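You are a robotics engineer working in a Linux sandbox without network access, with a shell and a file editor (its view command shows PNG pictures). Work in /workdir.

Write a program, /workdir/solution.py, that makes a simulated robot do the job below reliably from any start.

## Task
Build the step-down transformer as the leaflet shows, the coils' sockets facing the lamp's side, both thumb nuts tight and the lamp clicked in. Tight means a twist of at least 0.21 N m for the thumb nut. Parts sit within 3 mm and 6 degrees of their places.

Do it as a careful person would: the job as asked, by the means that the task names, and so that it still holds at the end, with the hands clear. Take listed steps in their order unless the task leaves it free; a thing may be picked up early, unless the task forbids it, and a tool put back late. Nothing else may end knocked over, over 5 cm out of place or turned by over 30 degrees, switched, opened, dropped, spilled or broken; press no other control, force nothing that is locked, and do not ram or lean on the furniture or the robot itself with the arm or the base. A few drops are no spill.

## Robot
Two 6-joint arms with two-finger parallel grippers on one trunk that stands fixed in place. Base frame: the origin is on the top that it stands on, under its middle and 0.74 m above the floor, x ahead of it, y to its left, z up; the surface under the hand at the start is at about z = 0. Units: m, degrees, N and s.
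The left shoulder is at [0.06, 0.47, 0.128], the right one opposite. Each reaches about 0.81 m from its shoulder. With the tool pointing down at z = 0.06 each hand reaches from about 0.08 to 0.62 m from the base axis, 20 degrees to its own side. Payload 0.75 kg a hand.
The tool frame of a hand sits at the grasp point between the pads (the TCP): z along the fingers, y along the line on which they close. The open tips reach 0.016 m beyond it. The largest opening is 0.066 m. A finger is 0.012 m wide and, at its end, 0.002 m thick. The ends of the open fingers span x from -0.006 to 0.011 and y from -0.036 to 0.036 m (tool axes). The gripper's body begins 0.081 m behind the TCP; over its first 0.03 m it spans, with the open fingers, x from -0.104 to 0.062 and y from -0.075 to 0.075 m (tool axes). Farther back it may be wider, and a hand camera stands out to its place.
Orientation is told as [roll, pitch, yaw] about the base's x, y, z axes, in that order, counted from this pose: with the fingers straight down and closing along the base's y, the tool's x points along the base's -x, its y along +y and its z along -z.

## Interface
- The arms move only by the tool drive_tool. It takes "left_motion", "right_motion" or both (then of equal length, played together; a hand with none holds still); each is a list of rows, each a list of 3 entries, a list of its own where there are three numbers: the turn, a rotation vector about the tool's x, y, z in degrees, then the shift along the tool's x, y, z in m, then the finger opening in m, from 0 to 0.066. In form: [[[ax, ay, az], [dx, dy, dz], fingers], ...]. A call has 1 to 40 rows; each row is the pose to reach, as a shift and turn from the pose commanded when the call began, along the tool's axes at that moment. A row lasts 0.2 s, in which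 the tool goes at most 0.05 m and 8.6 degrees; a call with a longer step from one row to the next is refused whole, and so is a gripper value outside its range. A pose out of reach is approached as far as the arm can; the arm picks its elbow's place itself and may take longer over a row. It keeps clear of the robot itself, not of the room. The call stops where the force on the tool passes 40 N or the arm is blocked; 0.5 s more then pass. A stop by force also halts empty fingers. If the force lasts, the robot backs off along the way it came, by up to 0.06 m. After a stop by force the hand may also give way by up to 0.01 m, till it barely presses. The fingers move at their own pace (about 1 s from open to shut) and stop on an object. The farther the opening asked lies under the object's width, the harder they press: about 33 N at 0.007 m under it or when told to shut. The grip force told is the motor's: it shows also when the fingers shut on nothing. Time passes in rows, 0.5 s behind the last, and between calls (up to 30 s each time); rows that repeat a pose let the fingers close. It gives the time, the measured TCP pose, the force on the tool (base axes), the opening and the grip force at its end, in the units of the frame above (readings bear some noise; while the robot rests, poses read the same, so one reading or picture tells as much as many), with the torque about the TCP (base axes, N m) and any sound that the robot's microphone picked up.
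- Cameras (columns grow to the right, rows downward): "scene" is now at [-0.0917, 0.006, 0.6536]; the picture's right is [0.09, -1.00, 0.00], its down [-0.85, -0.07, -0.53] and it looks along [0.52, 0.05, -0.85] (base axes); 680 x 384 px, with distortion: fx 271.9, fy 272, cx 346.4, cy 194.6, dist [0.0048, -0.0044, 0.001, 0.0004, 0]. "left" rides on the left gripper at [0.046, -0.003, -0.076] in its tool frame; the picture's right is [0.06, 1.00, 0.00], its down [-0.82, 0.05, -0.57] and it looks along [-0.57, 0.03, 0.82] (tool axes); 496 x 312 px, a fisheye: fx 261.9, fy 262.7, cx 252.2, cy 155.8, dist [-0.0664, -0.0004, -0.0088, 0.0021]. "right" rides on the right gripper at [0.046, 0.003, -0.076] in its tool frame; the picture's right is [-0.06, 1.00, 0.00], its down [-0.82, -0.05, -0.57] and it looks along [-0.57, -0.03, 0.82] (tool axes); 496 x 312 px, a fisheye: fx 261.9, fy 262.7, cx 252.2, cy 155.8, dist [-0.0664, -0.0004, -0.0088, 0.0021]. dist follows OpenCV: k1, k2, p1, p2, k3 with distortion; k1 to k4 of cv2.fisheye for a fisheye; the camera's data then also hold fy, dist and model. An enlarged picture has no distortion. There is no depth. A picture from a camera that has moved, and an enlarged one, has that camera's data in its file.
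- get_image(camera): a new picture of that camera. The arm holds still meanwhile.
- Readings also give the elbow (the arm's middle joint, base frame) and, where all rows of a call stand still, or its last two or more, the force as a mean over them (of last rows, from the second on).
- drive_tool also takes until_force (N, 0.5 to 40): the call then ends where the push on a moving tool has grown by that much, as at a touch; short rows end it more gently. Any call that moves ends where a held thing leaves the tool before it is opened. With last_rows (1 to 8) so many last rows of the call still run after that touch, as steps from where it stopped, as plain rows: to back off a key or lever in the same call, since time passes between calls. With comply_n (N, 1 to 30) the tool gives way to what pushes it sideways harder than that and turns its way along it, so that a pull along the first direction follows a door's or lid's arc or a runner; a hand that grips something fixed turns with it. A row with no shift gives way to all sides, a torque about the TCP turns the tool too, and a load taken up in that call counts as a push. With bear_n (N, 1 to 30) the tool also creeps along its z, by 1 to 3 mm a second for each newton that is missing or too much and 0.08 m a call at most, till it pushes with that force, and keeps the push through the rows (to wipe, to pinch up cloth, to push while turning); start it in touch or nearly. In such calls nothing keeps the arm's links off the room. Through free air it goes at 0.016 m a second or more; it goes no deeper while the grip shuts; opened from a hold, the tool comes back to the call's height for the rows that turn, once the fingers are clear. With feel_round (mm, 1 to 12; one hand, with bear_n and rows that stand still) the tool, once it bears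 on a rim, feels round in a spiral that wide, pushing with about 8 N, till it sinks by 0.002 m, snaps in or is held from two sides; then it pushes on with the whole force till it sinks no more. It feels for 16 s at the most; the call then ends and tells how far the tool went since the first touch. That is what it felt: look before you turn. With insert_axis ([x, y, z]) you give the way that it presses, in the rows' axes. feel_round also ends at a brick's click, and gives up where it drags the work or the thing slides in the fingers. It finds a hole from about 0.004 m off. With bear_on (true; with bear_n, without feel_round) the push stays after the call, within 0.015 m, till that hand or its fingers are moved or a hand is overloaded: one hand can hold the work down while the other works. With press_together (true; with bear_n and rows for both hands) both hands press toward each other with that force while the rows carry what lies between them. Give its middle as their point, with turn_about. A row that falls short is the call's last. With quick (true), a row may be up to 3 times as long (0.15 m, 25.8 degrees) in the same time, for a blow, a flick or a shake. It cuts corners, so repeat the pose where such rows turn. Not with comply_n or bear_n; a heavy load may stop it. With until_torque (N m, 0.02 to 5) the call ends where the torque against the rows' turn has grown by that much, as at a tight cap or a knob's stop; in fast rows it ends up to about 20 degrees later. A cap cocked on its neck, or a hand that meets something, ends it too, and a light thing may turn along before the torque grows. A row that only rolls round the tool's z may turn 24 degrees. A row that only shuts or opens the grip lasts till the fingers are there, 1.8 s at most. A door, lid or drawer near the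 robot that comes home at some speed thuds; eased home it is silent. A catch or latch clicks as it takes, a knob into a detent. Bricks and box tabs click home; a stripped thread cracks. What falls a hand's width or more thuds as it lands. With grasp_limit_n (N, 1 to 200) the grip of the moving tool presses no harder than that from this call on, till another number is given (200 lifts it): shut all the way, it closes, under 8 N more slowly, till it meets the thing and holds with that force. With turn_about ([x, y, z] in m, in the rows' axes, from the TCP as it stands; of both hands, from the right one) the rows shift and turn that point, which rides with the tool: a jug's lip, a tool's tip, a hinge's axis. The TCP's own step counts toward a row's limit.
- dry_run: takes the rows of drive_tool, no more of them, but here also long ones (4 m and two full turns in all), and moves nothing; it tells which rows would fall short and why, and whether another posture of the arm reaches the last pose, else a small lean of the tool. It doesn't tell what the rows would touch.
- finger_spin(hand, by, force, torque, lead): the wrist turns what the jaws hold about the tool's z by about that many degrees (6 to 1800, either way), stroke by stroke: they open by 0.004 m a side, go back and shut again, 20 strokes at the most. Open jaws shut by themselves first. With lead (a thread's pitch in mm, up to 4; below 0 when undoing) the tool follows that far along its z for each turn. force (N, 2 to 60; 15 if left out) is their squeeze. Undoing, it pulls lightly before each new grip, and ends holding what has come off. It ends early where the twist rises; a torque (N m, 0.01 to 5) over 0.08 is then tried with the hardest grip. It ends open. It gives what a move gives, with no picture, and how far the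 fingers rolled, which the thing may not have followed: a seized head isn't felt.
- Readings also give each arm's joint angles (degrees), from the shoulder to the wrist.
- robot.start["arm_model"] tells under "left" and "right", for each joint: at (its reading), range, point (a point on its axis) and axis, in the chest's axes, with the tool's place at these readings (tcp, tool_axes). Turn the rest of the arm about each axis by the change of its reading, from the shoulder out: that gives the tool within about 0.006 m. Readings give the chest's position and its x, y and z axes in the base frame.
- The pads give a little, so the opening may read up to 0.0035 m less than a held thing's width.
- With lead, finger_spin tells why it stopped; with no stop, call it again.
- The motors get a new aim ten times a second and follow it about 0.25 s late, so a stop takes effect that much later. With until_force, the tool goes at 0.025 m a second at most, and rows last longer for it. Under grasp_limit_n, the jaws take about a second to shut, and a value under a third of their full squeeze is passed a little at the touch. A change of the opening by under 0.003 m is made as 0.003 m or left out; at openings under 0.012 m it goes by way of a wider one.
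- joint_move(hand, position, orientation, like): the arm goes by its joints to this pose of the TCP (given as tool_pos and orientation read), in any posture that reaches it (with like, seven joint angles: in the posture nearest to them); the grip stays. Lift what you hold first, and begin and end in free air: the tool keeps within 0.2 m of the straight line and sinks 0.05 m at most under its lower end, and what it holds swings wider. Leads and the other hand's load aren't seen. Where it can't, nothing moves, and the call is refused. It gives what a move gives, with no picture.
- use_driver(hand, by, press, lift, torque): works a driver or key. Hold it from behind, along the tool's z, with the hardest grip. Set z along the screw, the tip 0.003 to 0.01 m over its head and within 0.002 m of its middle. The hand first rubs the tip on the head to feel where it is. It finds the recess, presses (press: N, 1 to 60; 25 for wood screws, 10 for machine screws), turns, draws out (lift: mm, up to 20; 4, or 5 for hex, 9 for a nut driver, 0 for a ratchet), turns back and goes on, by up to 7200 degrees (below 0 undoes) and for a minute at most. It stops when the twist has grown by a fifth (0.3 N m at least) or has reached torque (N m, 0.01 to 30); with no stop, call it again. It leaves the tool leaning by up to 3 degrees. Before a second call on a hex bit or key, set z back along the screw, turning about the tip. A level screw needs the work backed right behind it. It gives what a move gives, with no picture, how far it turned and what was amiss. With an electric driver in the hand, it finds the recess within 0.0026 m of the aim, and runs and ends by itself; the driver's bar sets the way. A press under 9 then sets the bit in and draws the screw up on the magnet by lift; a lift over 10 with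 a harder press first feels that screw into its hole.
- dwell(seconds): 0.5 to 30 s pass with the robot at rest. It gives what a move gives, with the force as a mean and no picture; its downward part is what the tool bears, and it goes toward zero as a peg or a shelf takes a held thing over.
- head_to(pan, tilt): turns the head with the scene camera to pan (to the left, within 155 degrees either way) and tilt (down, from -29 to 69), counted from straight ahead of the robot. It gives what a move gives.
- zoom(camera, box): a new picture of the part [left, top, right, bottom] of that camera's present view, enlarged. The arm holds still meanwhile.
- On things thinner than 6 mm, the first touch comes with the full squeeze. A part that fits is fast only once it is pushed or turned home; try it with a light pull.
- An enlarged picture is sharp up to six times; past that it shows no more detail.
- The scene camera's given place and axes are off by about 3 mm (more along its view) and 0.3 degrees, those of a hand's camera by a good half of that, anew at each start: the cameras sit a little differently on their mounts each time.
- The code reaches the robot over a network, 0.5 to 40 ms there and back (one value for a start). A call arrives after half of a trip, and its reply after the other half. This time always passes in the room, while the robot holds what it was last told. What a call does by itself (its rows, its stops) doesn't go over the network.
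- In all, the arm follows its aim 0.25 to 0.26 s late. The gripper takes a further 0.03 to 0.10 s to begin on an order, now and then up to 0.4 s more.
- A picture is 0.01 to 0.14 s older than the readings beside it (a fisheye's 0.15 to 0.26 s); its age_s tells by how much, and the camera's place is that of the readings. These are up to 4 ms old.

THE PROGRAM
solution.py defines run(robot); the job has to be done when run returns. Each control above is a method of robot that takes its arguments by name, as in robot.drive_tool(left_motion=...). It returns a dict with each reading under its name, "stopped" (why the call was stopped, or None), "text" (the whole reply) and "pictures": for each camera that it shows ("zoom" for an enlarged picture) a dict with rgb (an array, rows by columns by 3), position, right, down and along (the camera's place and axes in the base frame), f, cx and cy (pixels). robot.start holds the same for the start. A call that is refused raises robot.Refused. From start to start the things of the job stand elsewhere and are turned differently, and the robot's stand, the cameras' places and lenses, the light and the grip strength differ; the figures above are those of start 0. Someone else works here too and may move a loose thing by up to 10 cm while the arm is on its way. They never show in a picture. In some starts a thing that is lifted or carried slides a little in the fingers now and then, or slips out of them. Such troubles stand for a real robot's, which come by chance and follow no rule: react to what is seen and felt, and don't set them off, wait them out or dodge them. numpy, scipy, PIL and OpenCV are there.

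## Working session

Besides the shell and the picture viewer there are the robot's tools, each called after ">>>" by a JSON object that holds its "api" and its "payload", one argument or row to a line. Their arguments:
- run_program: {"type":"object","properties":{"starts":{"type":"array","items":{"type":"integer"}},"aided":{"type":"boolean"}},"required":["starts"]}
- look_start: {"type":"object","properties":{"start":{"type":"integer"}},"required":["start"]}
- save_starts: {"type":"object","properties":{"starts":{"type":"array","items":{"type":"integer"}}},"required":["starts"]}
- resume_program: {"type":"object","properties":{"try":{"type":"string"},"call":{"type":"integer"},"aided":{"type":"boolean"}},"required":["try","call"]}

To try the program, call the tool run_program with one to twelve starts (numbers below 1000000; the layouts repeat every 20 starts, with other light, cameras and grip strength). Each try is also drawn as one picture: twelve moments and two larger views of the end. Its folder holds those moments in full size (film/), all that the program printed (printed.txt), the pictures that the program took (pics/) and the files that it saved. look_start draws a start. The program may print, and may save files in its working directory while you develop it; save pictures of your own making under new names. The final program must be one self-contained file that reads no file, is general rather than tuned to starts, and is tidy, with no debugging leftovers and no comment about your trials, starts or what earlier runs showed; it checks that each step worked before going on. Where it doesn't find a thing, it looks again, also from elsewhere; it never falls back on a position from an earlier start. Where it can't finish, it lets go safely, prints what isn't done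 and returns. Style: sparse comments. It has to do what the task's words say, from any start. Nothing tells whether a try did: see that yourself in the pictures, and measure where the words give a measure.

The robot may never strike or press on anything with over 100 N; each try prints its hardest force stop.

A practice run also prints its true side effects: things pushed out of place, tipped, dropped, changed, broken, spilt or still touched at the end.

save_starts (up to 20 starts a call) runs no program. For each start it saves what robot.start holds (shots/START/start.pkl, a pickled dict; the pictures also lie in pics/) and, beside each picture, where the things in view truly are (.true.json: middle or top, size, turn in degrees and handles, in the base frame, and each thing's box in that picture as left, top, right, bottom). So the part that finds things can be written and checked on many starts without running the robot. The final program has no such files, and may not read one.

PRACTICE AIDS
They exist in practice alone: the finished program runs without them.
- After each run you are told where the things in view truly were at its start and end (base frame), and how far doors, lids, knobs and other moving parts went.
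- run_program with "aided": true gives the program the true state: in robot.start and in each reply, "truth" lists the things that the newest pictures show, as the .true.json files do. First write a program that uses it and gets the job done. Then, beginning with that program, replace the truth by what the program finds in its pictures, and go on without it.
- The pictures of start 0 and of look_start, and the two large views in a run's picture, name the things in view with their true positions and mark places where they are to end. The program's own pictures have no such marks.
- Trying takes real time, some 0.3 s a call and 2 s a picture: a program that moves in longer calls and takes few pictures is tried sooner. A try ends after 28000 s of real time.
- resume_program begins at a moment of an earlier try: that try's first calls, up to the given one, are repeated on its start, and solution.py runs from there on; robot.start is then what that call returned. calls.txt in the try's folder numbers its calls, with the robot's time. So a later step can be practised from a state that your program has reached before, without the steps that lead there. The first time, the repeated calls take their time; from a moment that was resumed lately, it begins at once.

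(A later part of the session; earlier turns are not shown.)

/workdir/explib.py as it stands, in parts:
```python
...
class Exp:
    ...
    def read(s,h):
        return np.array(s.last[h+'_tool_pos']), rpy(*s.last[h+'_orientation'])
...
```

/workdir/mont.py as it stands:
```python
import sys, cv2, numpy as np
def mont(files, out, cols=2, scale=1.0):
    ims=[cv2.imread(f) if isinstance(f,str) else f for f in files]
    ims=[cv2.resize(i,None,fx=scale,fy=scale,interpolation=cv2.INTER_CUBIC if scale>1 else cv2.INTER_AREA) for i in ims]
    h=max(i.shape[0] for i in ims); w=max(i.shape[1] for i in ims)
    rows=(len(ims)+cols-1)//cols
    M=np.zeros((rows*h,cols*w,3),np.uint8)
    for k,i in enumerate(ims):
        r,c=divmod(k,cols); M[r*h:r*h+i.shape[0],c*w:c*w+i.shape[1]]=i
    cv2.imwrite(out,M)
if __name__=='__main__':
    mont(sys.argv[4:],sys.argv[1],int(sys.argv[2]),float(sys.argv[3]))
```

View /workdir/tmp/a.png

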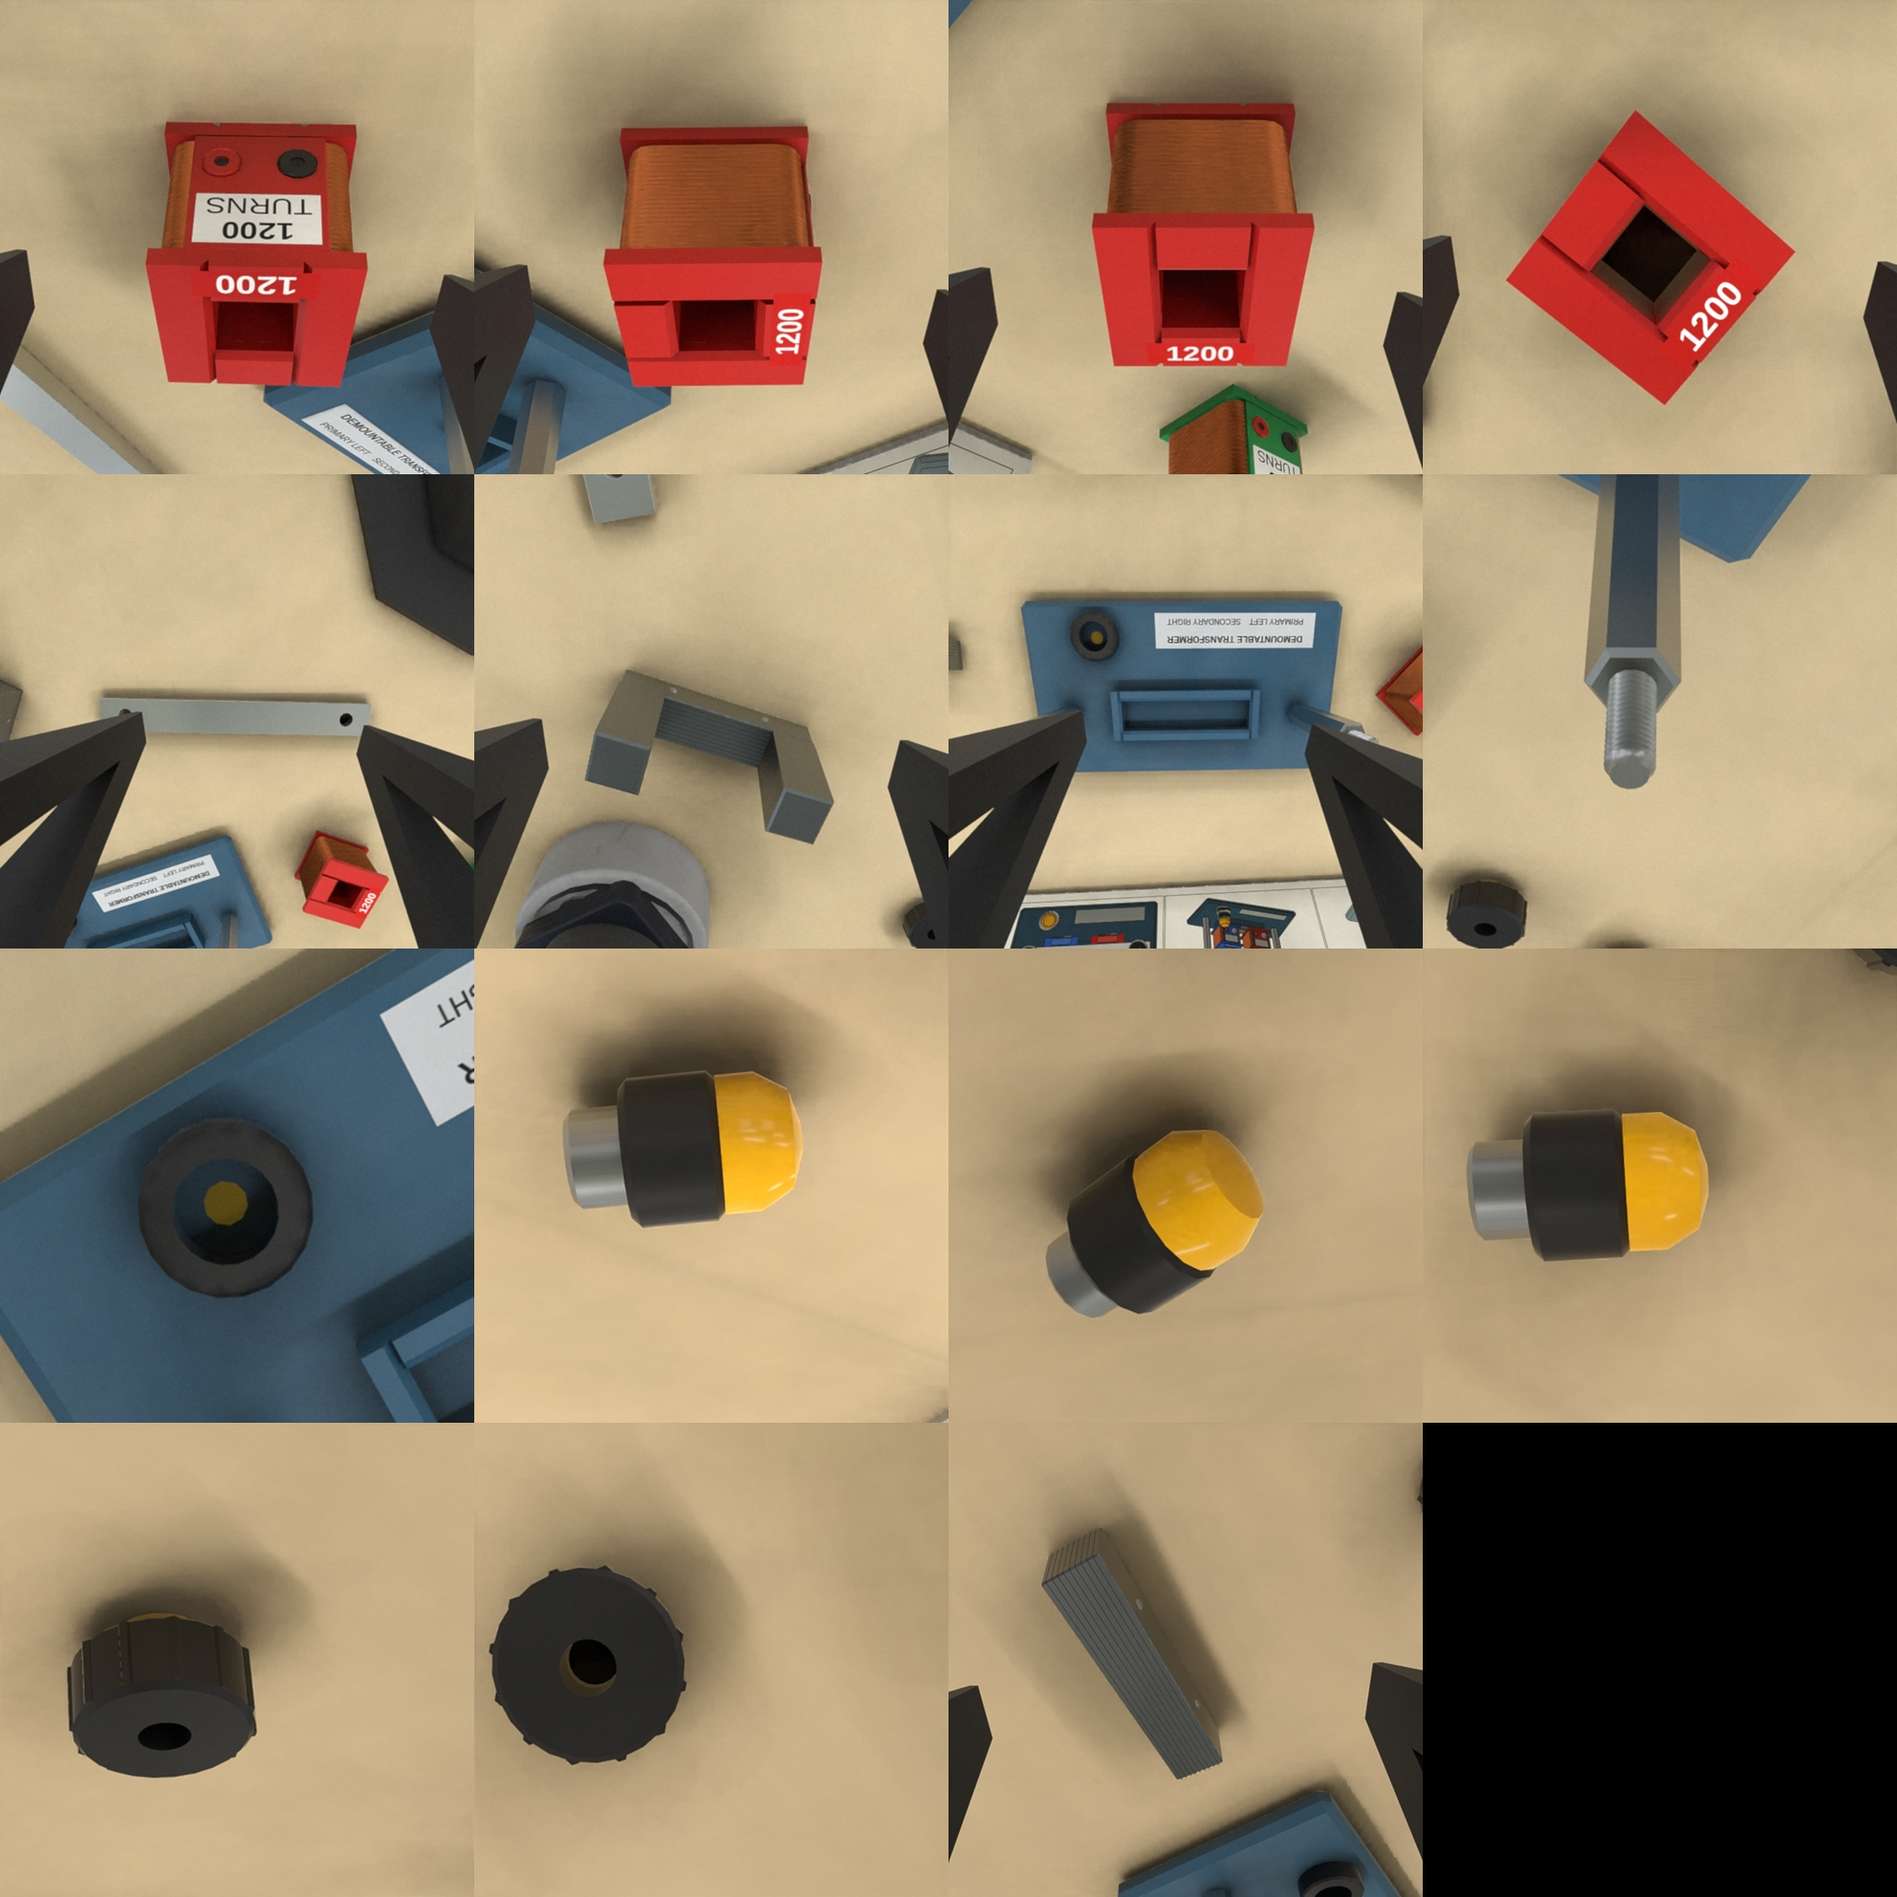

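View /workdir/tmp/b.png

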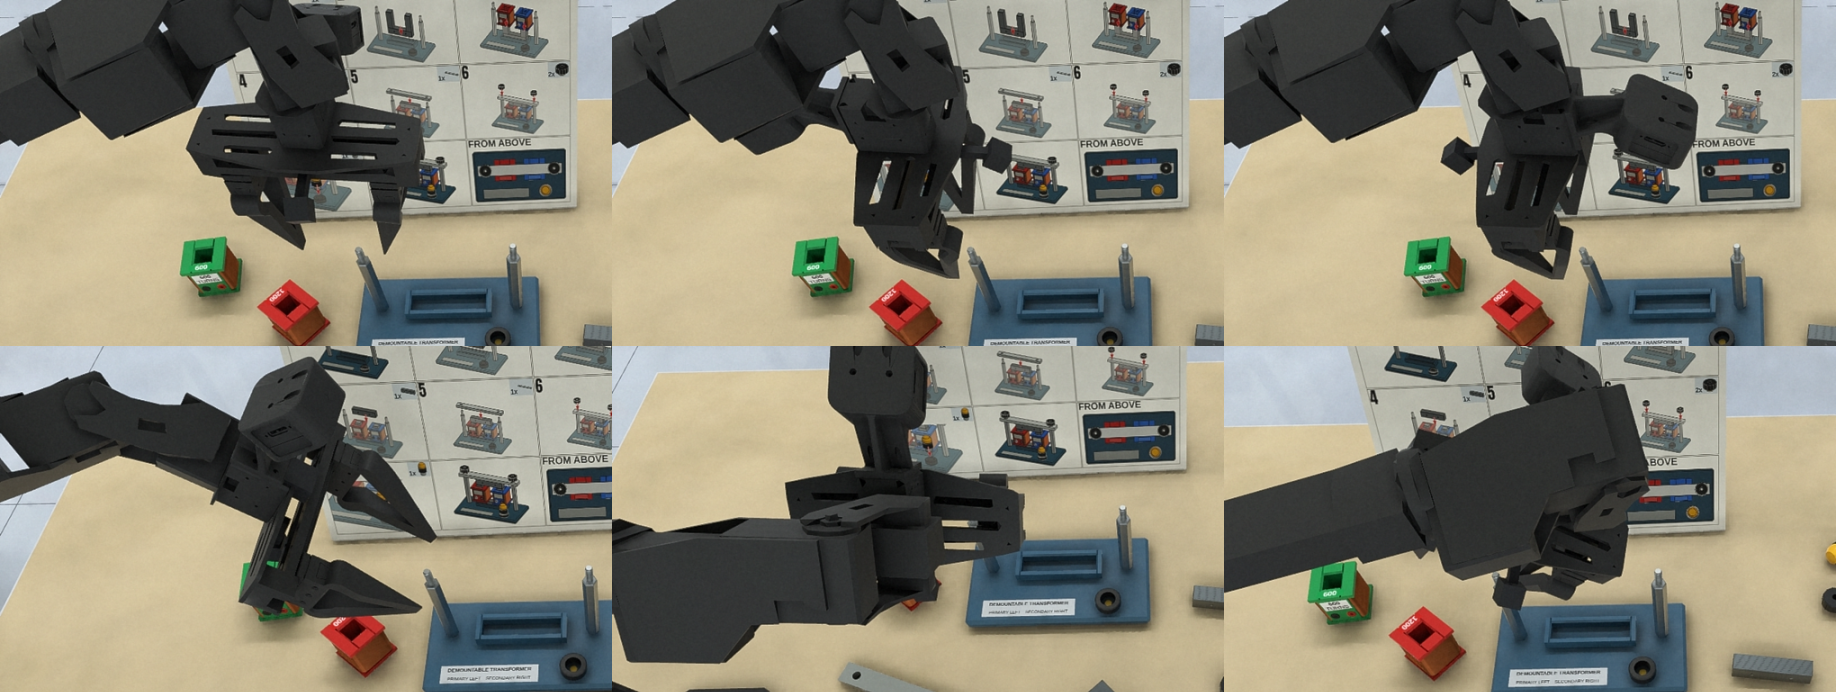

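```bash
cd /workdir; cat > devu.py <<'EOF'
import pickle, cv2, numpy as np
from mont import mont
def ortho(pic,c,z,half,res,grid=0.01,yaw=0):
    n=[int(2*h/res) for h in half]
    a=(half[0]-np.arange(n[0])*res); b=(half[1]-np.arange(n[1])*res)
    A,B=np.meshgrid(a,b,indexing='ij'); cy,sy=np.cos(np.radians(yaw)),np.sin(np.radians(yaw))
    P=np.stack([c[0]+cy*A-sy*B,c[1]+sy*A+cy*B,0*A+z],-1)-pic['position']
    d=P@pic['along']; u=pic['cx']+pic['f']*(P@pic['right'])/d; v=pic['cy']+pic['f']*(P@pic['down'])/d
    im=cv2.remap(pic['rgb'][:,:,::-1].copy(),u.astype('f4'),v.astype('f4'),cv2.INTER_CUBIC)
    im=(255*(im/255.)**0.7).astype('u1')
    for g in np.arange(-20,21)*grid:
        i=int(round((half[0]-g)/res)); j=int(round((half[1]-g)/res))
        if 0<=i<n[0]: im[i,::6]=(0,255,255); cv2.putText(im,'%d'%round(g*1000),(0,i),0,0.4,(0,0,255))
        if 0<=j<n[1]: im[::6,j]=(0,255,255); cv2.putText(im,'%d'%round(g*1000),(j,10),0,0.4,(0,0,255))
    return im
EOF
python3 - <<'EOF'
from devu import *
P=pickle.load(open('runs/004_start1/pics.pkl','rb'))
a=ortho(P[9]['pic'],[0.295,0.1],0.012,[0.075,0.125],0.00022)
g=lambda i:(255*(P[i]['pic']['rgb'][:,:,::-1]/255.)**0.7).astype('u1')
cv2.imwrite('tmp/a.png',a)
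mont([g(i) for i in (11,13,14,8)],'tmp/b.png',2,1.3)
print([ (p['pic']['f'],p['pic']['rgb'].shape) for p in P[:15]])
EOF
```

```text
[(268.4, (384, 680, 3)), (2992.6, (385, 680, 3)), (3511.1, (385, 680, 3)), (3613.9, (385, 680, 3)), (3481.5, (385, 680, 3)), (1450.6, (385, 680, 3)), (3278.4, (385, 680, 3)), (3756.6, (385, 680, 3)), (3874.4, (385, 680, 3)), (1355.2, (385, 680, 3)), (3667.4, (385, 680, 3)), (3177.2, (385, 680, 3)), (3185.4, (385, 680, 3)), (3481.5, (385, 680, 3)), (3603.3, (385, 680, 3))]
```

View /workdir/tmp/a.png

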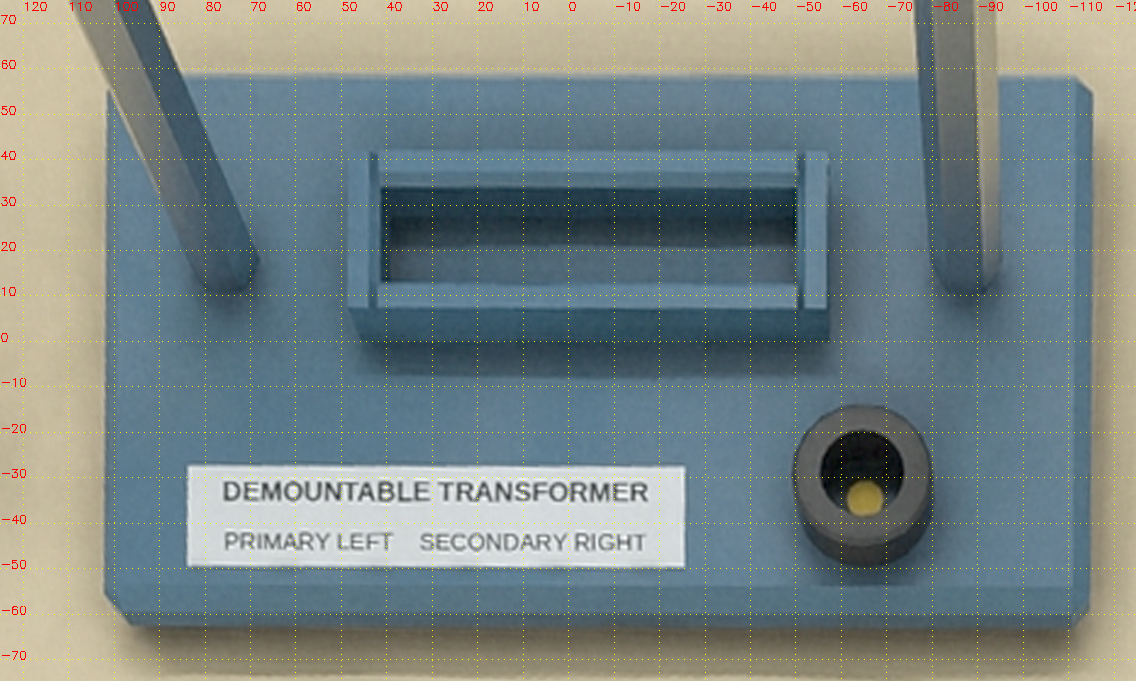

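View /workdir/tmp/b.png

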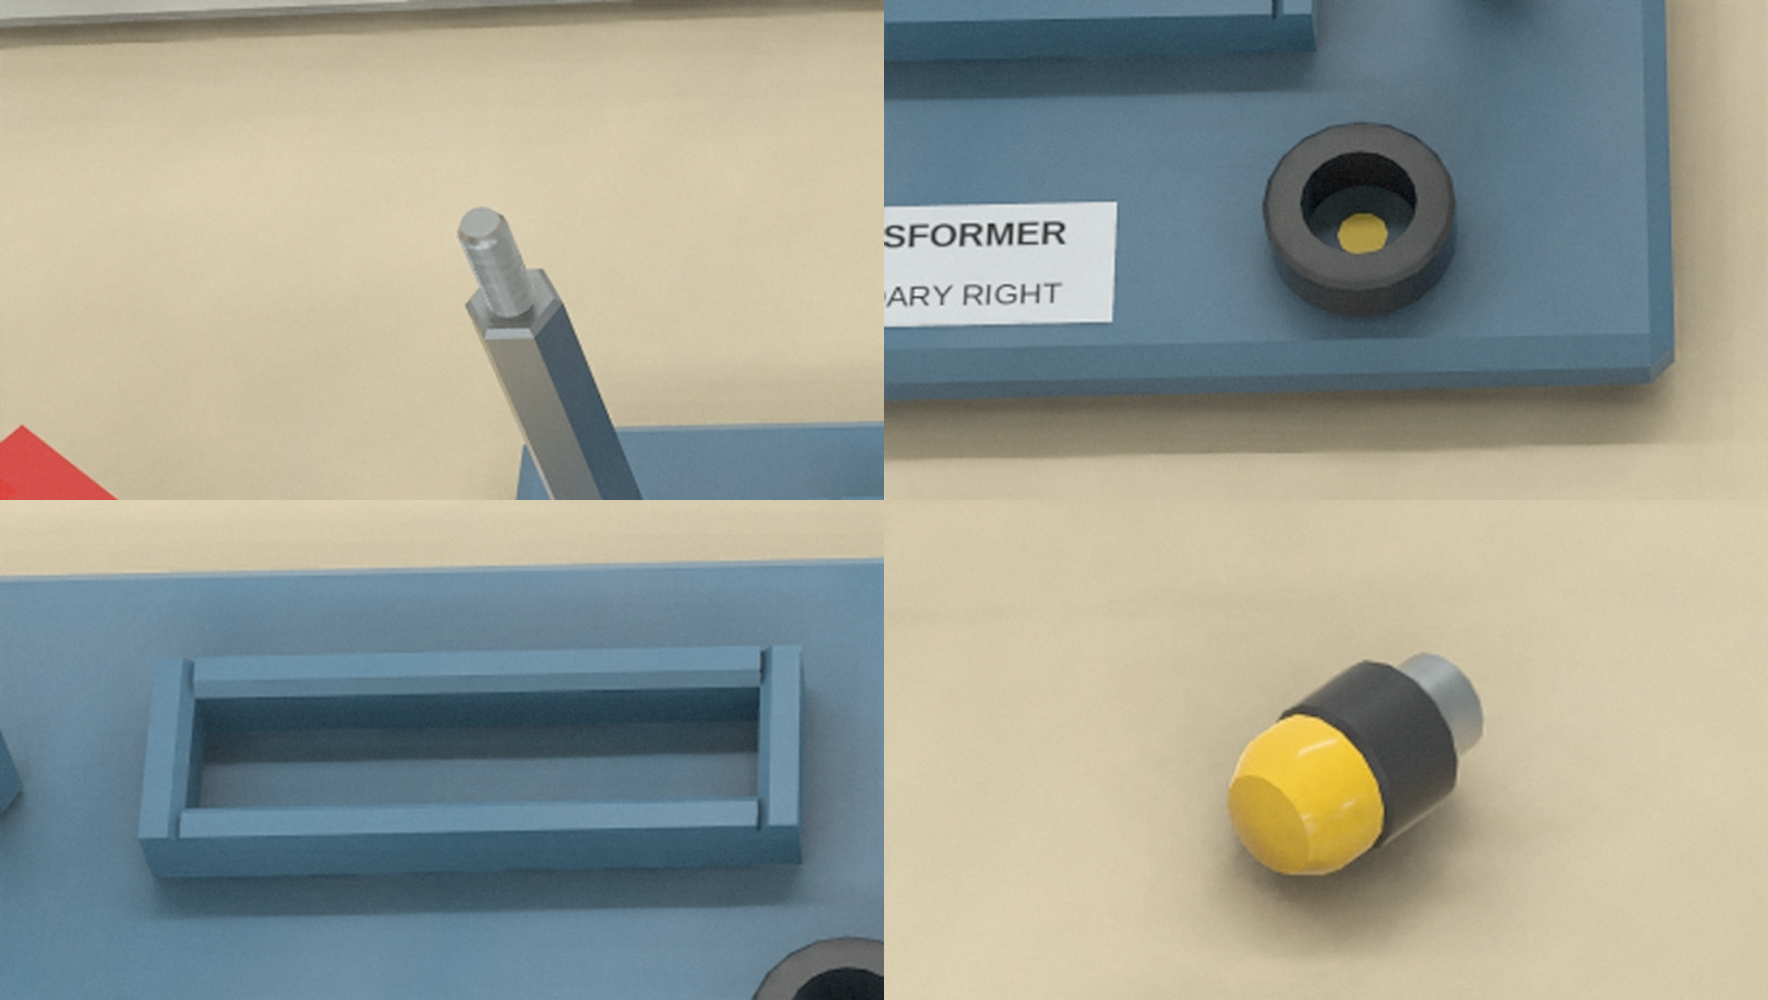

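```bash
mkdir -p /workdir/src; cd /workdir; cat > src/a_geom.py <<'EOF'
import itertools

import cv2
import numpy as np
from scipy.spatial import ConvexHull
from scipy.spatial.transform import Rotation

MM = 0.001
DEG = np.pi / 180
X, Y, Z = np.eye(3)


# ---------------------------------------------------------------- poses

def pose(R=None, p=(0, 0, 0)):
    T = np.eye(4)
    if R is not None:
        T[:3, :3] = R
    T[:3, 3] = p
    return T


def rot(v):
    return cv2.Rodrigues(np.asarray(v, float))[0]


def rotvec(R):
    return Rotation.from_matrix(R[:3, :3]).as_rotvec()


def shift(x=0.0, y=0.0, z=0.0):
    return pose(None, (x, y, z))


def turn(axis, angle):
    return pose(rot(np.asarray(axis, float) * angle))


def flat(x, y, yaw, z=0.0):
    return pose(rot(Z * yaw), (x, y, z))


def twist(v):
    return pose(rot(v[3:6]), v[:3])


def inv(T):
    return pose(T[:3, :3].T, -T[:3, :3].T @ T[:3, 3])


def nudge(T, v):
    """T shifted by v[:3] and turned about its own origin by v[3:], both in the outer axes."""
    return pose(rot(v[3:6]) @ T[:3, :3], T[:3, 3] + v[:3])


def gap_to(A, B):
    """The nudge that takes A to B."""
    return np.r_[B[:3, 3] - A[:3, 3], rotvec(B[:3, :3] @ A[:3, :3].T)]


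def apply(T, P):
    return np.asarray(P, float) @ T[:3, :3].T + T[:3, 3]


def yaw_of(T):
    return np.arctan2(T[1, 0], T[0, 0])


def wrap(a, period=2 * np.pi):
    return (a + period / 2) % period - period / 2


def norm(v):
    return float(np.linalg.norm(v))


def unit(v):
    return v / np.maximum(np.linalg.norm(v, axis=-1, keepdims=True), 1e-12)


# ---------------------------------------------------------------- shapes

class Shape:
    """Edges that show in a picture, and convex solids that hide them. Built in mm, kept in m."""

    def __init__(self, name):
        self.name = name
        self.lines, self.rings, self.cones, self.solids, self.hulls = [], [], [], [], []

    def line(self, a, b, weight=1.0):
        self.lines.append((np.array(a, float) * MM, np.array(b, float) * MM, weight))

    def loop(self, points, weight=1.0):
        for a, b in zip(points, points[1:] + points[:1]):
            self.line(a, b, weight)

    def rect(self, hx, hy, z, at=(0, 0), weight=1.0):
        self.loop([(at[0] + i * hx, at[1] + j * hy, z) for i, j in ((-1, -1), (1, -1), (1, 1), (-1, 1))], weight)

    def uprights(self, hx, hy, z0, z1, at=(0, 0), weight=1.0):
        for i, j in itertools.product((-1, 1), repeat=2):
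            x, y = at[0] + i * hx, at[1] + j * hy
            self.line((x, y, z0), (x, y, z1), weight)

    def ring(self, r, z, at=(0, 0), weight=1.0):
        self.rings.append((np.array([at[0], at[1], z]) * MM, r * MM, weight))

    def solid(self, points):
        points = np.array(points, float) * MM
        hull = ConvexHull(points)
        self.solids.append(np.unique(np.round(hull.equations, 7), axis=0))
        self.hulls.append(points[hull.vertices])

    def block(self, xs, ys, zs):
        self.solid(list(itertools.product(xs, ys, zs)))

    def round(self, profile, at=(0, 0), weight=1.0):
        """A convex turned body from (radius, height) pairs."""
        for (r0, z0), (r1, z1) in zip(profile, profile[1:]):
            if weight:
                self.cones.append((np.array(at) * MM, r0 * MM, z0 * MM, r1 * MM, z1 * MM, weight))
        around = np.arange(16) * np.pi / 8
        self.solid([(at[0] + r * np.cos(a), at[1] + r * np.sin(a), z) for r, z in profile for a in around])

    def outline(self, eye, step, counts=None):
        """Points along the edges as seen from the eye, with their directions and weights."""
        lines = list(self.lines)
        for at, r0, z0, r1, z1, weight in self.cones:
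            off = eye[:2] - at
            reach = (r0 + (r1 - r0) * (eye[2] - z0) / (z1 - z0)) / max(norm(off), 1e-9)
            for side in (-1, 1):
                a = np.arctan2(off[1], off[0]) + side * np.arccos(np.clip(reach, -1, 1))
                d = np.array([np.cos(a), np.sin(a)])
                lines.append((np.r_[at + r0 * d, z0], np.r_[at + r1 * d, z1], weight * (abs(reach) < 0.95)))
        if counts is None:
            counts = [max(1, int(norm(b - a) / step)) for a, b, _ in lines]
            counts += [max(12, int(2 * np.pi * r / step)) for _, r, _ in self.rings]
        P, D, W = [], [], []
        for (a, b, weight), n in zip(lines, counts):
            P.append(a + (np.arange(n)[:, None] + 1) / (n + 1) * (b - a))
            D.append(np.tile(unit(b - a), (n, 1)))
            W.append(np.full(n, weight))
        for (c, r, weight), n in zip(self.rings, counts[len(lines):]):
            a = np.arange(n) * 2 * np.pi / n
            P.append(c + r * np.c_[np.cos(a), np.sin(a), 0 * a])
            D.append(np.c_[-np.sin(a), np.cos(a), 0 * a])
            W.append(np.full(n, weight))
        return np.vstack(P), np.vstack(D), np.concatenate(W), counts

    def hides(self, P, eye, skin=0.25 * MM):
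        """Which of the points lie behind one of the solids, as seen from the eye."""
        hidden = np.zeros(len(P), bool)
        for planes in self.solids:
            at_point = P @ planes[:, :3].T + planes[:, 3] + skin
            at_eye = planes[:, :3] @ eye + planes[:, 3] + skin
            rate = at_eye - at_point
            t = -at_point / np.where(np.abs(rate) < 1e-12, 1e-12, rate)
            enter = np.where(rate < 0, t, 0).max(1)
            leave = np.where(rate >= 0, t, 1).min(1)
            hidden |= np.maximum(enter, 0) < np.minimum(leave, 1)
        return hidden

    def distance(self, P):
        """A lower bound of each point's distance from the solids; below 0 inside."""
        return np.min([(P @ s[:, :3].T + s[:, 3]).max(1) for s in self.solids], axis=0)

    def corners(self):
        return np.vstack(self.hulls)
EOF
cat > src/c_fit.py <<'EOF'


# ---------------------------------------------------------------- fitting shapes to pictures

class View:
    """A picture without distortion and the pose that its camera is told to have."""

    def __init__(self, pic):
        self.rgb = np.asarray(pic['rgb'])
        self.h, self.w = self.rgb.shape[:2]
        self.f, self.c = float(pic['f']), np.array([pic['cx'], pic['cy']], float)
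        u, _, vt = np.linalg.svd(np.column_stack([pic['right'], pic['down'], pic['along']]))
        self.T = pose(u @ vt, pic['position'])
        self.img = cv2.GaussianBlur(np.sqrt(self.rgb.astype(np.float32) / 255 + 0.02), (0, 0), 0.7)
        self.maps = {}

    def project(self, P):
        return self.c + self.f * P[..., :2] / np.maximum(P[..., 2:], 1e-3)

    def inside(self, uv, margin=3):
        return (uv > margin).all(-1) & (uv < (self.w - 1 - margin, self.h - 1 - margin)).all(-1)

    def sample(self, uv, img=None):
        uv = np.asarray(uv, np.float32)
        grid = uv.reshape(len(uv), -1, 2)
        out = cv2.remap(self.img if img is None else img, grid[..., 0], grid[..., 1], cv2.INTER_LINEAR,
                        borderMode=cv2.BORDER_REPLICATE)
        return out.reshape(uv.shape[:-1] + (-1,))

    def edges_across(self, uv, normal, reach, keep=4):
        """The strongest colour steps on a line across each point: their offsets and their strengths."""
        s = np.arange(-reach - 1.0, reach + 1.01, 0.5)
        along = normal[:, ::-1] * (1, -1)
        line = uv[:, None] + s[None, :, None] * normal[:, None]
        colours = sum(self.sample(line + k * along[:, None]) for k in (-1.5, -0.5, 0.5, 1.5)) / 4
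        g = np.linalg.norm(colours[:, 2:] - colours[:, :-2], axis=2)
        a, b, c = g[:, :-2], g[:, 1:-1], g[:, 2:]
        peak = np.where((b > a) & (b >= c), b, 0)
        best = np.argsort(-peak, axis=1)[:, :keep]
        a, b, c, peak = (np.take_along_axis(m, best, 1) for m in (a, b, c, peak))
        offset = s[2:-2][best] + 0.25 * np.clip((a - c) / np.minimum(a - 2 * b + c, -1e-9), -1, 1)
        return offset, peak ** 2 / (peak ** 2 + 0.02 ** 2) * (peak > 0.008)

    def edge_maps(self, blur):
        """How much of an edge there is at each pixel, for twelve directions."""
        if blur not in self.maps:
            img = cv2.GaussianBlur(self.img, (0, 0), 0.8)
            gx, gy = (cv2.Sobel(img, cv2.CV_32F, i, 1 - i) / 8 for i in (1, 0))
            xx, xy, yy = (gx * gx).sum(2), (gx * gy).sum(2), (gy * gy).sum(2)
            energy = xx + yy
            sharp = np.sqrt(energy)
            ridge = np.clip((sharp - cv2.GaussianBlur(sharp, (0, 0), 3.0)), 0, None)
            strength = ridge / (ridge + 0.008)
            maps = []
            for a in np.arange(12) * np.pi / 12:
                share = (xx * np.cos(a) ** 2 + xy * np.sin(2 * a) + yy * np.sin(a) ** 2) / (energy + 1e-9)
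                m = (strength * share ** 6).astype(np.float32)
                size = 2 * int(blur / 2) + 1
                maps.append(cv2.GaussianBlur(cv2.dilate(m, np.ones((size, size))), (0, 0), blur / 2))
            self.maps[blur] = np.array(maps)
        return self.maps[blur]


def seen_edges(view, eye_pose, shape, T, hiders=(), spacing=5):
    """Edge points of the shape that show in the view: their places, pixels, normals and weights."""
    to_cam = inv(eye_pose) @ T
    eye = inv(to_cam)[:3, 3]
    P, D, W, _ = shape.outline(eye, spacing * max(norm(eye - shape.corners().mean(0)), 0.05) / view.f)
    C = apply(to_cam, P)
    uv = view.project(C)
    along = view.project(C + 1e-4 * D @ to_cam[:3, :3].T) - uv
    length = np.linalg.norm(along, axis=1) * C[:, 2] / view.f / 1e-4
    ok = np.flatnonzero((C[:, 2] > 0.02) & view.inside(uv) & (W > 0) & (length > 0.15))
    ok = ok[~shape.hides(P[ok], eye)]
    for other, T_other in hiders:
        if other is not shape or not np.allclose(T_other, T):
            there = inv(T_other) @ T
            ok = ok[~other.hides(apply(there, P[ok]), apply(there, eye))]
    return P[ok], uv[ok], unit(along[ok])[:, ::-1] * (1, -1), W[ok] * np.minimum(length[ok], 1)


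def slide(view, uv, normal, weight, reach, blur=2, step=1):
    """Edge score for each shift of the points in the picture: scores and shifts."""
    maps = view.edge_maps(blur)
    bins = np.round(np.arctan2(normal[:, 1], normal[:, 0]) / (np.pi / 12)).astype(int) % 12
    r = int(np.ceil(reach / step)) * step
    key = ('padded', blur, r)
    if key not in view.maps:
        view.maps[key] = np.pad(maps, ((0, 0), (r, r), (r, r)))
    padded = view.maps[key]
    score = 0
    for b, (u, v), w in zip(bins, np.round(uv).astype(int), weight):
        score = score + np.float32(w) * padded[b, v:v + 2 * r + 1:step, u:u + 2 * r + 1:step]
    offsets = np.arange(-r, r + 1, step)
    return score / weight.sum(), np.stack(np.meshgrid(offsets, offsets), -1)


class Fit:
    """Finds the numbers x for which the shapes match the pictures.

    scene(x) lists (view, camera pose, [(shape, pose) to fit], [(shape, pose) that only hide])."""

    def __init__(self, scene, sigma, x=None, reaches=(8, 4, 2.5)):
        sigma = np.asarray(sigma, float)
        prior = np.diag(sigma ** -2.0) if sigma.ndim == 1 else np.linalg.inv(sigma)
        self.x = np.zeros(len(prior)) if x is None else np.array(x, float)
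        for reach in reaches:
            self.refine(scene, prior, reach)

    def refine(self, scene, prior, reach):
        x, eps = self.x, 1e-6
        varied = [scene(x + eps * e) for e in np.eye(len(x))]
        J, offsets, strengths, weights, groups = [], [], [], [], []
        for i, (view, eye, things, hiders) in enumerate(scene(x)):
            for k, (shape, T) in enumerate(things):
                P, uv, normal, w = seen_edges(view, eye, shape, T, list(things) + list(hiders))
                if len(P) == 0:
                    continue
                moved = [view.project(apply(inv(v[i][1]) @ v[i][2][k][1], P)) for v in varied]
                J.append(np.column_stack([((m - uv) * normal).sum(1) / eps for m in moved]))
                offset, strength = view.edges_across(uv, normal, reach)
                offsets.append(offset), strengths.append(strength), weights.append(w)
                groups += [(i, shape.name)] * len(P)
        self.match, self.points, self.cov = {}, {}, np.linalg.inv(prior)
        if not J:
            return
        J, offsets, strengths, weights = (np.concatenate(m) for m in (J, offsets, strengths, weights))
        dx, rows = np.zeros(len(x)), np.arange(len(J))
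        for width in np.geomspace(max(reach / 2, 0.8), 0.8, 7):
            miss = offsets - (J @ dx)[:, None]
            trust = strengths / (1 + (miss / width) ** 2) ** 2
            pick = trust.argmax(1)
            w = weights * trust[rows, pick] / (2.5 * width) ** 2
            H = J.T @ (J * w[:, None]) + prior
            dx = np.linalg.solve(H, J.T @ (w * offsets[rows, pick]) - prior @ x)
        self.x, self.cov = x + dx, np.linalg.inv(H)
        hit = (strengths * (np.abs(offsets - (J @ dx)[:, None]) < 1.2)).max(1)
        for group in set(groups):
            mine = np.array([g == group for g in groups])
            self.points[group] = weights[mine].sum()
            self.match[group] = (weights * hit)[mine].sum() / weights[mine].sum()

    def quality(self, name=None, view=None):
        """The share of a shape's edge points that lie on an edge, and how many there are."""
        keys = [g for g in self.match if name in (None, g[1]) and view in (None, g[0])]
        n = sum(self.points[g] for g in keys)
        return (sum(self.match[g] * self.points[g] for g in keys) / n if n else 0.0), n
EOF
cat > pshapes.py <<'EOF'
# parametric shapes for measuring
exec(open('src/a_geom.py').read()); exec(open('src/c_fit.py').read())
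def foot(d):
    s=Shape('foot'); h=d['h']; c=d['c']; py=d['py']
    s.rect(110-c,60-c,h,weight=0.4)
    for z in (h-c,d['cb']):
        for i in(-1,1):
            s.line((i*110,-60+c,z),(i*110,60-c,z)); s.line((-110+c,i*60,z),(110-c,i*60,z))
    s.solid([(i*a,j*b,z) for i in(-1,1) for j in(-1,1) for a,b,z in((110-c,60-c,h),(110,60-c,h-c),(110-c,60,h-c),(110,60-c,c),(110-c,60,c),(110-c,60-c,0))])
    s.loop([(d['lx0'],d['ly0'],h+d['lz']),(d['lx1'],d['ly0'],h+d['lz']),(d['lx1'],d['ly1'],h+d['lz']),(d['lx0'],d['ly1'],h+d['lz'])])
    ox,oy,ix,iy,pt,pc=d['ox'],d['oy'],d['ix'],d['iy'],d['pt'],d['pc']
    s.rect(ox,oy,pt,(0,py)); s.rect(ox,oy,h,(0,py)); s.rect(ix,iy,pt-pc,(0,py)); s.rect(ix+pc,iy+pc,pt,(0,py),0.4); s.rect(ix,iy,h,(0,py),0.5)
    for i in(-1,1):
        s.solid([(i*x,py+y,z) for y in(-oy,oy) for x,z in((ox,h),(ox,pt),(ix+pc,pt),(ix,pt-pc),(ix,h))])
        s.solid([(x,py+i*y,z) for x in(-ix,ix) for y,z in((oy,h),(oy,pt),(iy+pc,pt),(iy,pt-pc),(iy,h))])
        at=(i*d['sx'],py); hexa=[(at[0]+d['hr']*np.cos(a),py+d['hr']*np.sin(a)) for a in np.arange(6)*np.pi/3]
        for x,y in hexa: s.line((x,y,h),(x,y,d['hz']-1))
        s.loop([(x,y,d['hz']-1) for x,y in hexa])
        s.solid([(x,y,z) for x,y in hexa for z in(h,d['hz']-1)])
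        s.round([(d['sr'],d['hz']),(d['sr'],d['sz']),(d['tr'],d['tz'])],at); s.ring(d['tr'],d['tz'],at)
    at=(d['kx'],d['ky'])
    s.ring(d['ki'],d['kz'],at); s.ring(d['ko'],d['kz']-d['kc'],at); s.ring(d['ko'],h,at); s.ring(3.5,h+d['dz'],at,0.5)
    for a in np.arange(12)*np.pi/6:
        s.solid([(at[0]+r*np.cos(b),at[1]+r*np.sin(b),z) for b in(a,a+np.pi/6) for r,z in((d['ki']*1.03,h),(d['ki']*1.03,d['kz']),(d['ko'],h),(d['ko'],d['kz']-d['kc']))])
    return s
FOOT=dict(h=12,c=4,cb=4,py=17,lx0=-88.5,lx1=21,ly0=-50,ly1=-27.5,lz=0.2,ox=52,oy=17,ix=46,iy=11,pt=24,pc=2,sx=82,hr=7.5,hz=108,sr=4,sz=130,tr=3,tz=132,kx=60,ky=-35,ki=9,ko=15,kz=22,kc=1,dz=0.5)
def coil(d):
    s=Shape('coil'); t=d['t']; H=d['H']; a=d['a']; hi=d['hi']; hc=d['hc']; w=d['w']
    for z0,z1 in((0,t),(H-t,H)):
        s.rect(a,a,z0); s.rect(a,a,z1); s.uprights(a,a,z0,z1)
    s.rect(hi,hi,H-hc); s.rect(hi+hc,hi+hc,H,weight=0.4)
    s.block((-a,a),(-a,a),(0,t))
    for i in(-1,1):
        s.solid([(i*x,y,z) for y in(-a,a) for x,z in((a,H-t),(a,H),(hi+hc,H),(hi,H-hc),(hi,H-t))])
        s.solid([(x,i*y,z) for x in(-a,a) for y,z in((a,H-t),(a,H),(hi+hc,H),(hi,H-hc),(hi,H-t))])
    s.solid([(i*x,j*y,z) for i in(-1,1) for j in(-1,1) for x,y in((w,w-3),(w-3,w)) for z in(t,H-t)])
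    for i in(-1,1):
        s.line((i*w,-w+5,t),(i*w,w-5,t))
    s.line((-w+5,w,t),(w-5,w,t))
    y=-d['fy']; s.loop([(-d['lx'],y,d['lz0']),(d['lx'],y,d['lz0']),(d['lx'],y,d['lz1']),(-d['lx'],y,d['lz1'])])
    return s
COIL=dict(t=4,H=50,a=25,hi=11,hc=2,w=23.5,fy=24.6,lx=15.5,lz0=23,lz1=41)
def core(d):
    s=Shape('core'); L,w,H,b,g=d['L'],d['w'],d['H'],d['b'],d['g']
    prof=[(-L,0),(L,0),(L,H),(g,H),(g,b),(-g,b),(-g,H),(-L,H)]
    for y in(-w,w): s.loop([(x,y,z) for x,z in prof])
    for x,z in prof: s.line((x,-w,z),(x,w,z))
    s.block((-L,L),(-w,w),(0,b)); s.block((g,L),(-w,w),(0,H)); s.block((-L,-g),(-w,w),(0,H))
    return s
CORE=dict(L=45,w=10,H=76,b=20,g=25)
def bar(d):
    s=Shape('bar'); s.rect(d['L'],d['w'],0); s.rect(d['L'],d['w'],d['H']); s.uprights(d['L'],d['w'],0,d['H'])
    s.block((-d['L'],d['L']),(-d['w'],d['w']),(0,d['H']))
    for i in(-1,1): s.ring(d['r'],d['H'],(i*d['x'],0))
    return s
BAR=dict(L=100,w=12,H=10,r=5,x=82)
def nut(d):
    s=Shape('nut'); s.round([(d['r'],d['z0']),(d['r'],d['H']-d['c'])]); s.ring(d['r'],d['z0']); s.ring(d['r'],d['H']-d['c']); s.ring(d['hr'],d['H'])
    s.round([(d['br'],0),(d['br'],d['z0'])]); s.ring(d['br'],0)
    return s
NUT=dict(r=14.6,z0=4,H=18,c=0.8,hr=4.2,br=9)
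def lamp(d):
    s=Shape('lamp')
    s.round([(d['pr']-1,0),(d['pr'],1),(d['pr'],d['z1'])]); s.ring(d['pr']-1,0)
    s.round([(d['br']-1,d['z1']),(d['br'],d['z1']+1),(d['br'],d['z2']-1),(d['br']-1,d['z2'])]); s.ring(d['br']-1,d['z1']); s.ring(d['dr'],d['z2']);s.ring(d['pr'],d['z1'])
    s.round([(d['dr'],d['z2']),(d['dr'],d['z3']),(d['tr'],d['z4']),(0.5,d['H'])])
    return s
LAMP=dict(pr=8.7,z1=10,br=13.5,z2=27,dr=12.5,z3=34,tr=8,z4=41,H=43)
def overlay(view,eye,things,hiders=(),scale=2,gamma=0.7):
    im=(255*(view.rgb[:,:,::-1]/255.)**gamma).astype('u1'); im=cv2.resize(im,None,fx=scale,fy=scale,interpolation=cv2.INTER_CUBIC)
    for s,T in things:
        P,uv,n,w=seen_edges(view,eye,s,T,list(things)+list(hiders))
        if not len(P): continue
        off,st=view.edges_across(uv,n,2.5); hit=(st*(abs(off)<1.2)).max(1)
        for p,h in zip(uv,hit):
            q=((p+0.5)*scale-0.5)*8
            cv2.circle(im,(int(q[0]),int(q[1])),8,(0,255,0) if h>0.4 else (0,0,255),-1,cv2.LINE_AA,3)
    return im
def coarse_cam(view,eye,things,reach=60,rolls=(-4,-2,0,2,4),zs=(0,),blur=4):
    best=(-1,None)
    for roll in rolls:
      for dz in zs:
        E=eye@turn(Z,roll*DEG)@shift(z=dz)
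        pts=[seen_edges(view,E,s,T,things) for s,T in things]
        uv,n,w=(np.concatenate([p[i] for p in pts]) for i in(1,2,3))
        sc,off=slide(view,uv,n,w,reach,blur,2)
        k=np.unravel_index(sc.argmax(),sc.shape)
        if sc[k]>best[0]:
            m=uv.mean(0); a=unit(np.r_[(m-view.c)/view.f,1]); b=unit(np.r_[(m+off[k]-view.c)/view.f,1])
            best=(sc[k],E@pose(rot(np.cross(b,a))))
    return best[1],best[0]
def bundle(make,d,free,views,eyes,T,iters=(6,4,3,2.5,2.5,2.5),sig=2.0):
    d=dict(d); d0=dict(d); eyes=list(eyes)
    for reach in iters:
        s=make(d); sv=[make({**d,k:d[k]+0.01}) for k in free]; n=len(free)+6*len(views); Js=[];O=[];S=[];W=[]
        for i,(v,E) in enumerate(zip(views,eyes)):
            tc=inv(E)@T; eye=inv(tc)[:3,3]
            P,D,w,cnt=s.outline(eye,4*norm(eye)/v.f); C=apply(tc,P); uv=v.project(C); al=v.project(C+1e-4*D@tc[:3,:3].T)-uv
            ok=np.flatnonzero(v.inside(uv)&(w>0)&~s.hides(P,eye)); nr=unit(al[ok])[:,::-1]*(1,-1); uv=uv[ok]
            J=np.zeros((len(ok),n))
            for j,q in enumerate(sv): J[:,j]=((v.project(apply(tc,q.outline(eye,0,cnt)[0][ok]))-uv)*nr).sum(1)/0.01
            for j in range(6): J[:,len(free)+6*i+j]=((v.project(apply(inv(E@twist(1e-6*np.eye(6)[j]))@T,P[ok]))-uv)*nr).sum(1)/1e-6
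            o,st=v.edges_across(uv,nr,reach*max(1,v.f/1800 if v.w>600 else 1)); Js.append(J);O.append(o);S.append(st);W.append(w[ok])
        J,O,S,W=(np.concatenate(m) for m in(Js,O,S,W)); pr=np.diag(np.r_[np.full(len(free),sig),np.tile([.02]*3+[.1]*3,len(views))]**-2.); x0=np.r_[[d[k]-d0[k] for k in free],np.zeros(6*len(views))]
        dx=np.zeros(n); r=np.arange(len(J))
        for wd in np.geomspace(reach/2,0.7,8):
            tr=S/(1+((O-(J@dx)[:,None])/wd)**2)**2; pk=tr.argmax(1); w=W*tr[r,pk]/wd**2; H=J.T@(J*w[:,None])+pr
            dx=np.linalg.solve(H,J.T@(w*O[r,pk])-pr@x0)
        for j,k in enumerate(free): d[k]+=dx[j]
        eyes=[E@twist(dx[len(free)+6*i:][:6]) for i,E in enumerate(eyes)]
    sd=np.sqrt(np.diag(np.linalg.inv(H)))
    print(' '.join('%s=%.2f(%.2f)'%(k,d[k],sd[j]) for j,k in enumerate(free)))
    return d,eyes
def loadpng(f):
    import json
    p=json.load(open(f+'.json')); p['rgb']=cv2.imread(f+'.png')[:,:,::-1].copy(); return View(p)
EOF
cat > m1.py <<'EOF'
from pshapes import *
import pickle,time
from mont import mont
P=pickle.load(open('runs/004_start1/pics.pkl','rb'))
views=[View(P[i]['pic']) for i in (9,28)]+[loadpng('runs/003_start1/pics/%s_zoom'%n) for n in('046','050','055','059')]
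T=flat(0.295,0.1,-90*DEG); s=foot(FOOT); eyes=[]
for v in views:
    t=time.time(); E,sc=coarse_cam(v,v.T,[(s,T)],zs=(-0.01,0,0.01))
    f=Fit(lambda x:[(v,E@twist(x),[(s,T)],[])],[.02]*3+[.1]*3,reaches=(10,8,5,3)); E=E@twist(f.x); eyes.append(E)
    print(round(sc,2),f.quality(),np.round(gap_to(v.T,E)/([MM]*3+[DEG]*3),1),time.time()-t)
d,eyes=bundle(foot,FOOT,[k for k in FOOT if k not in('h','lz')],views,eyes,T)
for v,E in zip(views,eyes): print(np.round(gap_to(v.T,E)/([MM]*3+[DEG]*3),1))
mont([overlay(v,E,[(foot(d),T)],scale=1.3) for v,E in zip(views,eyes)][1:]+[overlay(views[0],eyes[0],[(foot(d),T)],scale=1.3)[:,120:760]],'tmp/a.png',3)
EOF
python3 m1.py
```

```text
0.63 (np.float64(0.6202227202504604), np.float64(1107.2575663731964)) [13.5  0.9 14.1  0.2  1.4  0.4] 0.6228780746459961
0.54 (np.float64(0.5537708148037893), np.float64(842.726440924371)) [ 5.5  6.5 -0.1 -0.3  0.4 -3.1] 0.41204261779785156
0.5 (np.float64(0.5387130206298391), np.float64(1012.9208059942281)) [10.1  5.7  8.5  0.7  1.1 -3. ] 0.4914989471435547
0.59 (np.float64(0.5907455345851766), np.float64(794.4870461564128)) [-1.5 -6.  -0.8  2.1 -0.8 -3.7] 0.5550637245178223
0.61 (np.float64(0.6513449304132699), np.float64(817.2561212512463)) [ 7.8  4.7 -4.8  0.1  0.1 -2.1] 0.4124023914337158
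0.55 (np.float64(0.5613075914456263), np.float64(1022.7613101794553)) [ 1.   5.9  2.1  1.  -0.9 -3.9] 0.6394863128662109
c=4.07(0.03) cb=1.94(0.08) py=15.09(0.03) lx0=-90.22(0.08) lx1=20.15(0.06) ly0=-52.06(0.03) ly1=-29.75(0.03) ox=52.09(0.04) oy=17.11(0.02) ix=45.40(0.04) iy=10.40(0.02) pt=23.92(0.06) pc=2.06(0.03) sx=82.04(0.03) hr=7.99(0.02) hz=107.79(0.10) sr=3.90(0.04) sz=126.87(0.39) tr=1.74(0.09) tz=129.64(0.13) kx=60.07(0.04) ky=-36.88(0.05) ki=9.10(0.04) ko=15.37(0.03) kz=22.72(0.14) kc=0.91(0.16) dz=1.13(0.33)
[-4.8 -1.   2.8  0.3 -0.1  0.3]
[-0.4  3.2  3.3  0.6 -0.5 -3. ]
[-1.1  3.   6.1  1.2 -0.8 -2.9]
[-1.8 -3.6 -0.   1.6 -0.5 -3.6]
[ 4.   3.5  2.   0.9 -0.3 -2. ]
[-0.   3.7  2.1  1.3 -0.8 -3.5]
```

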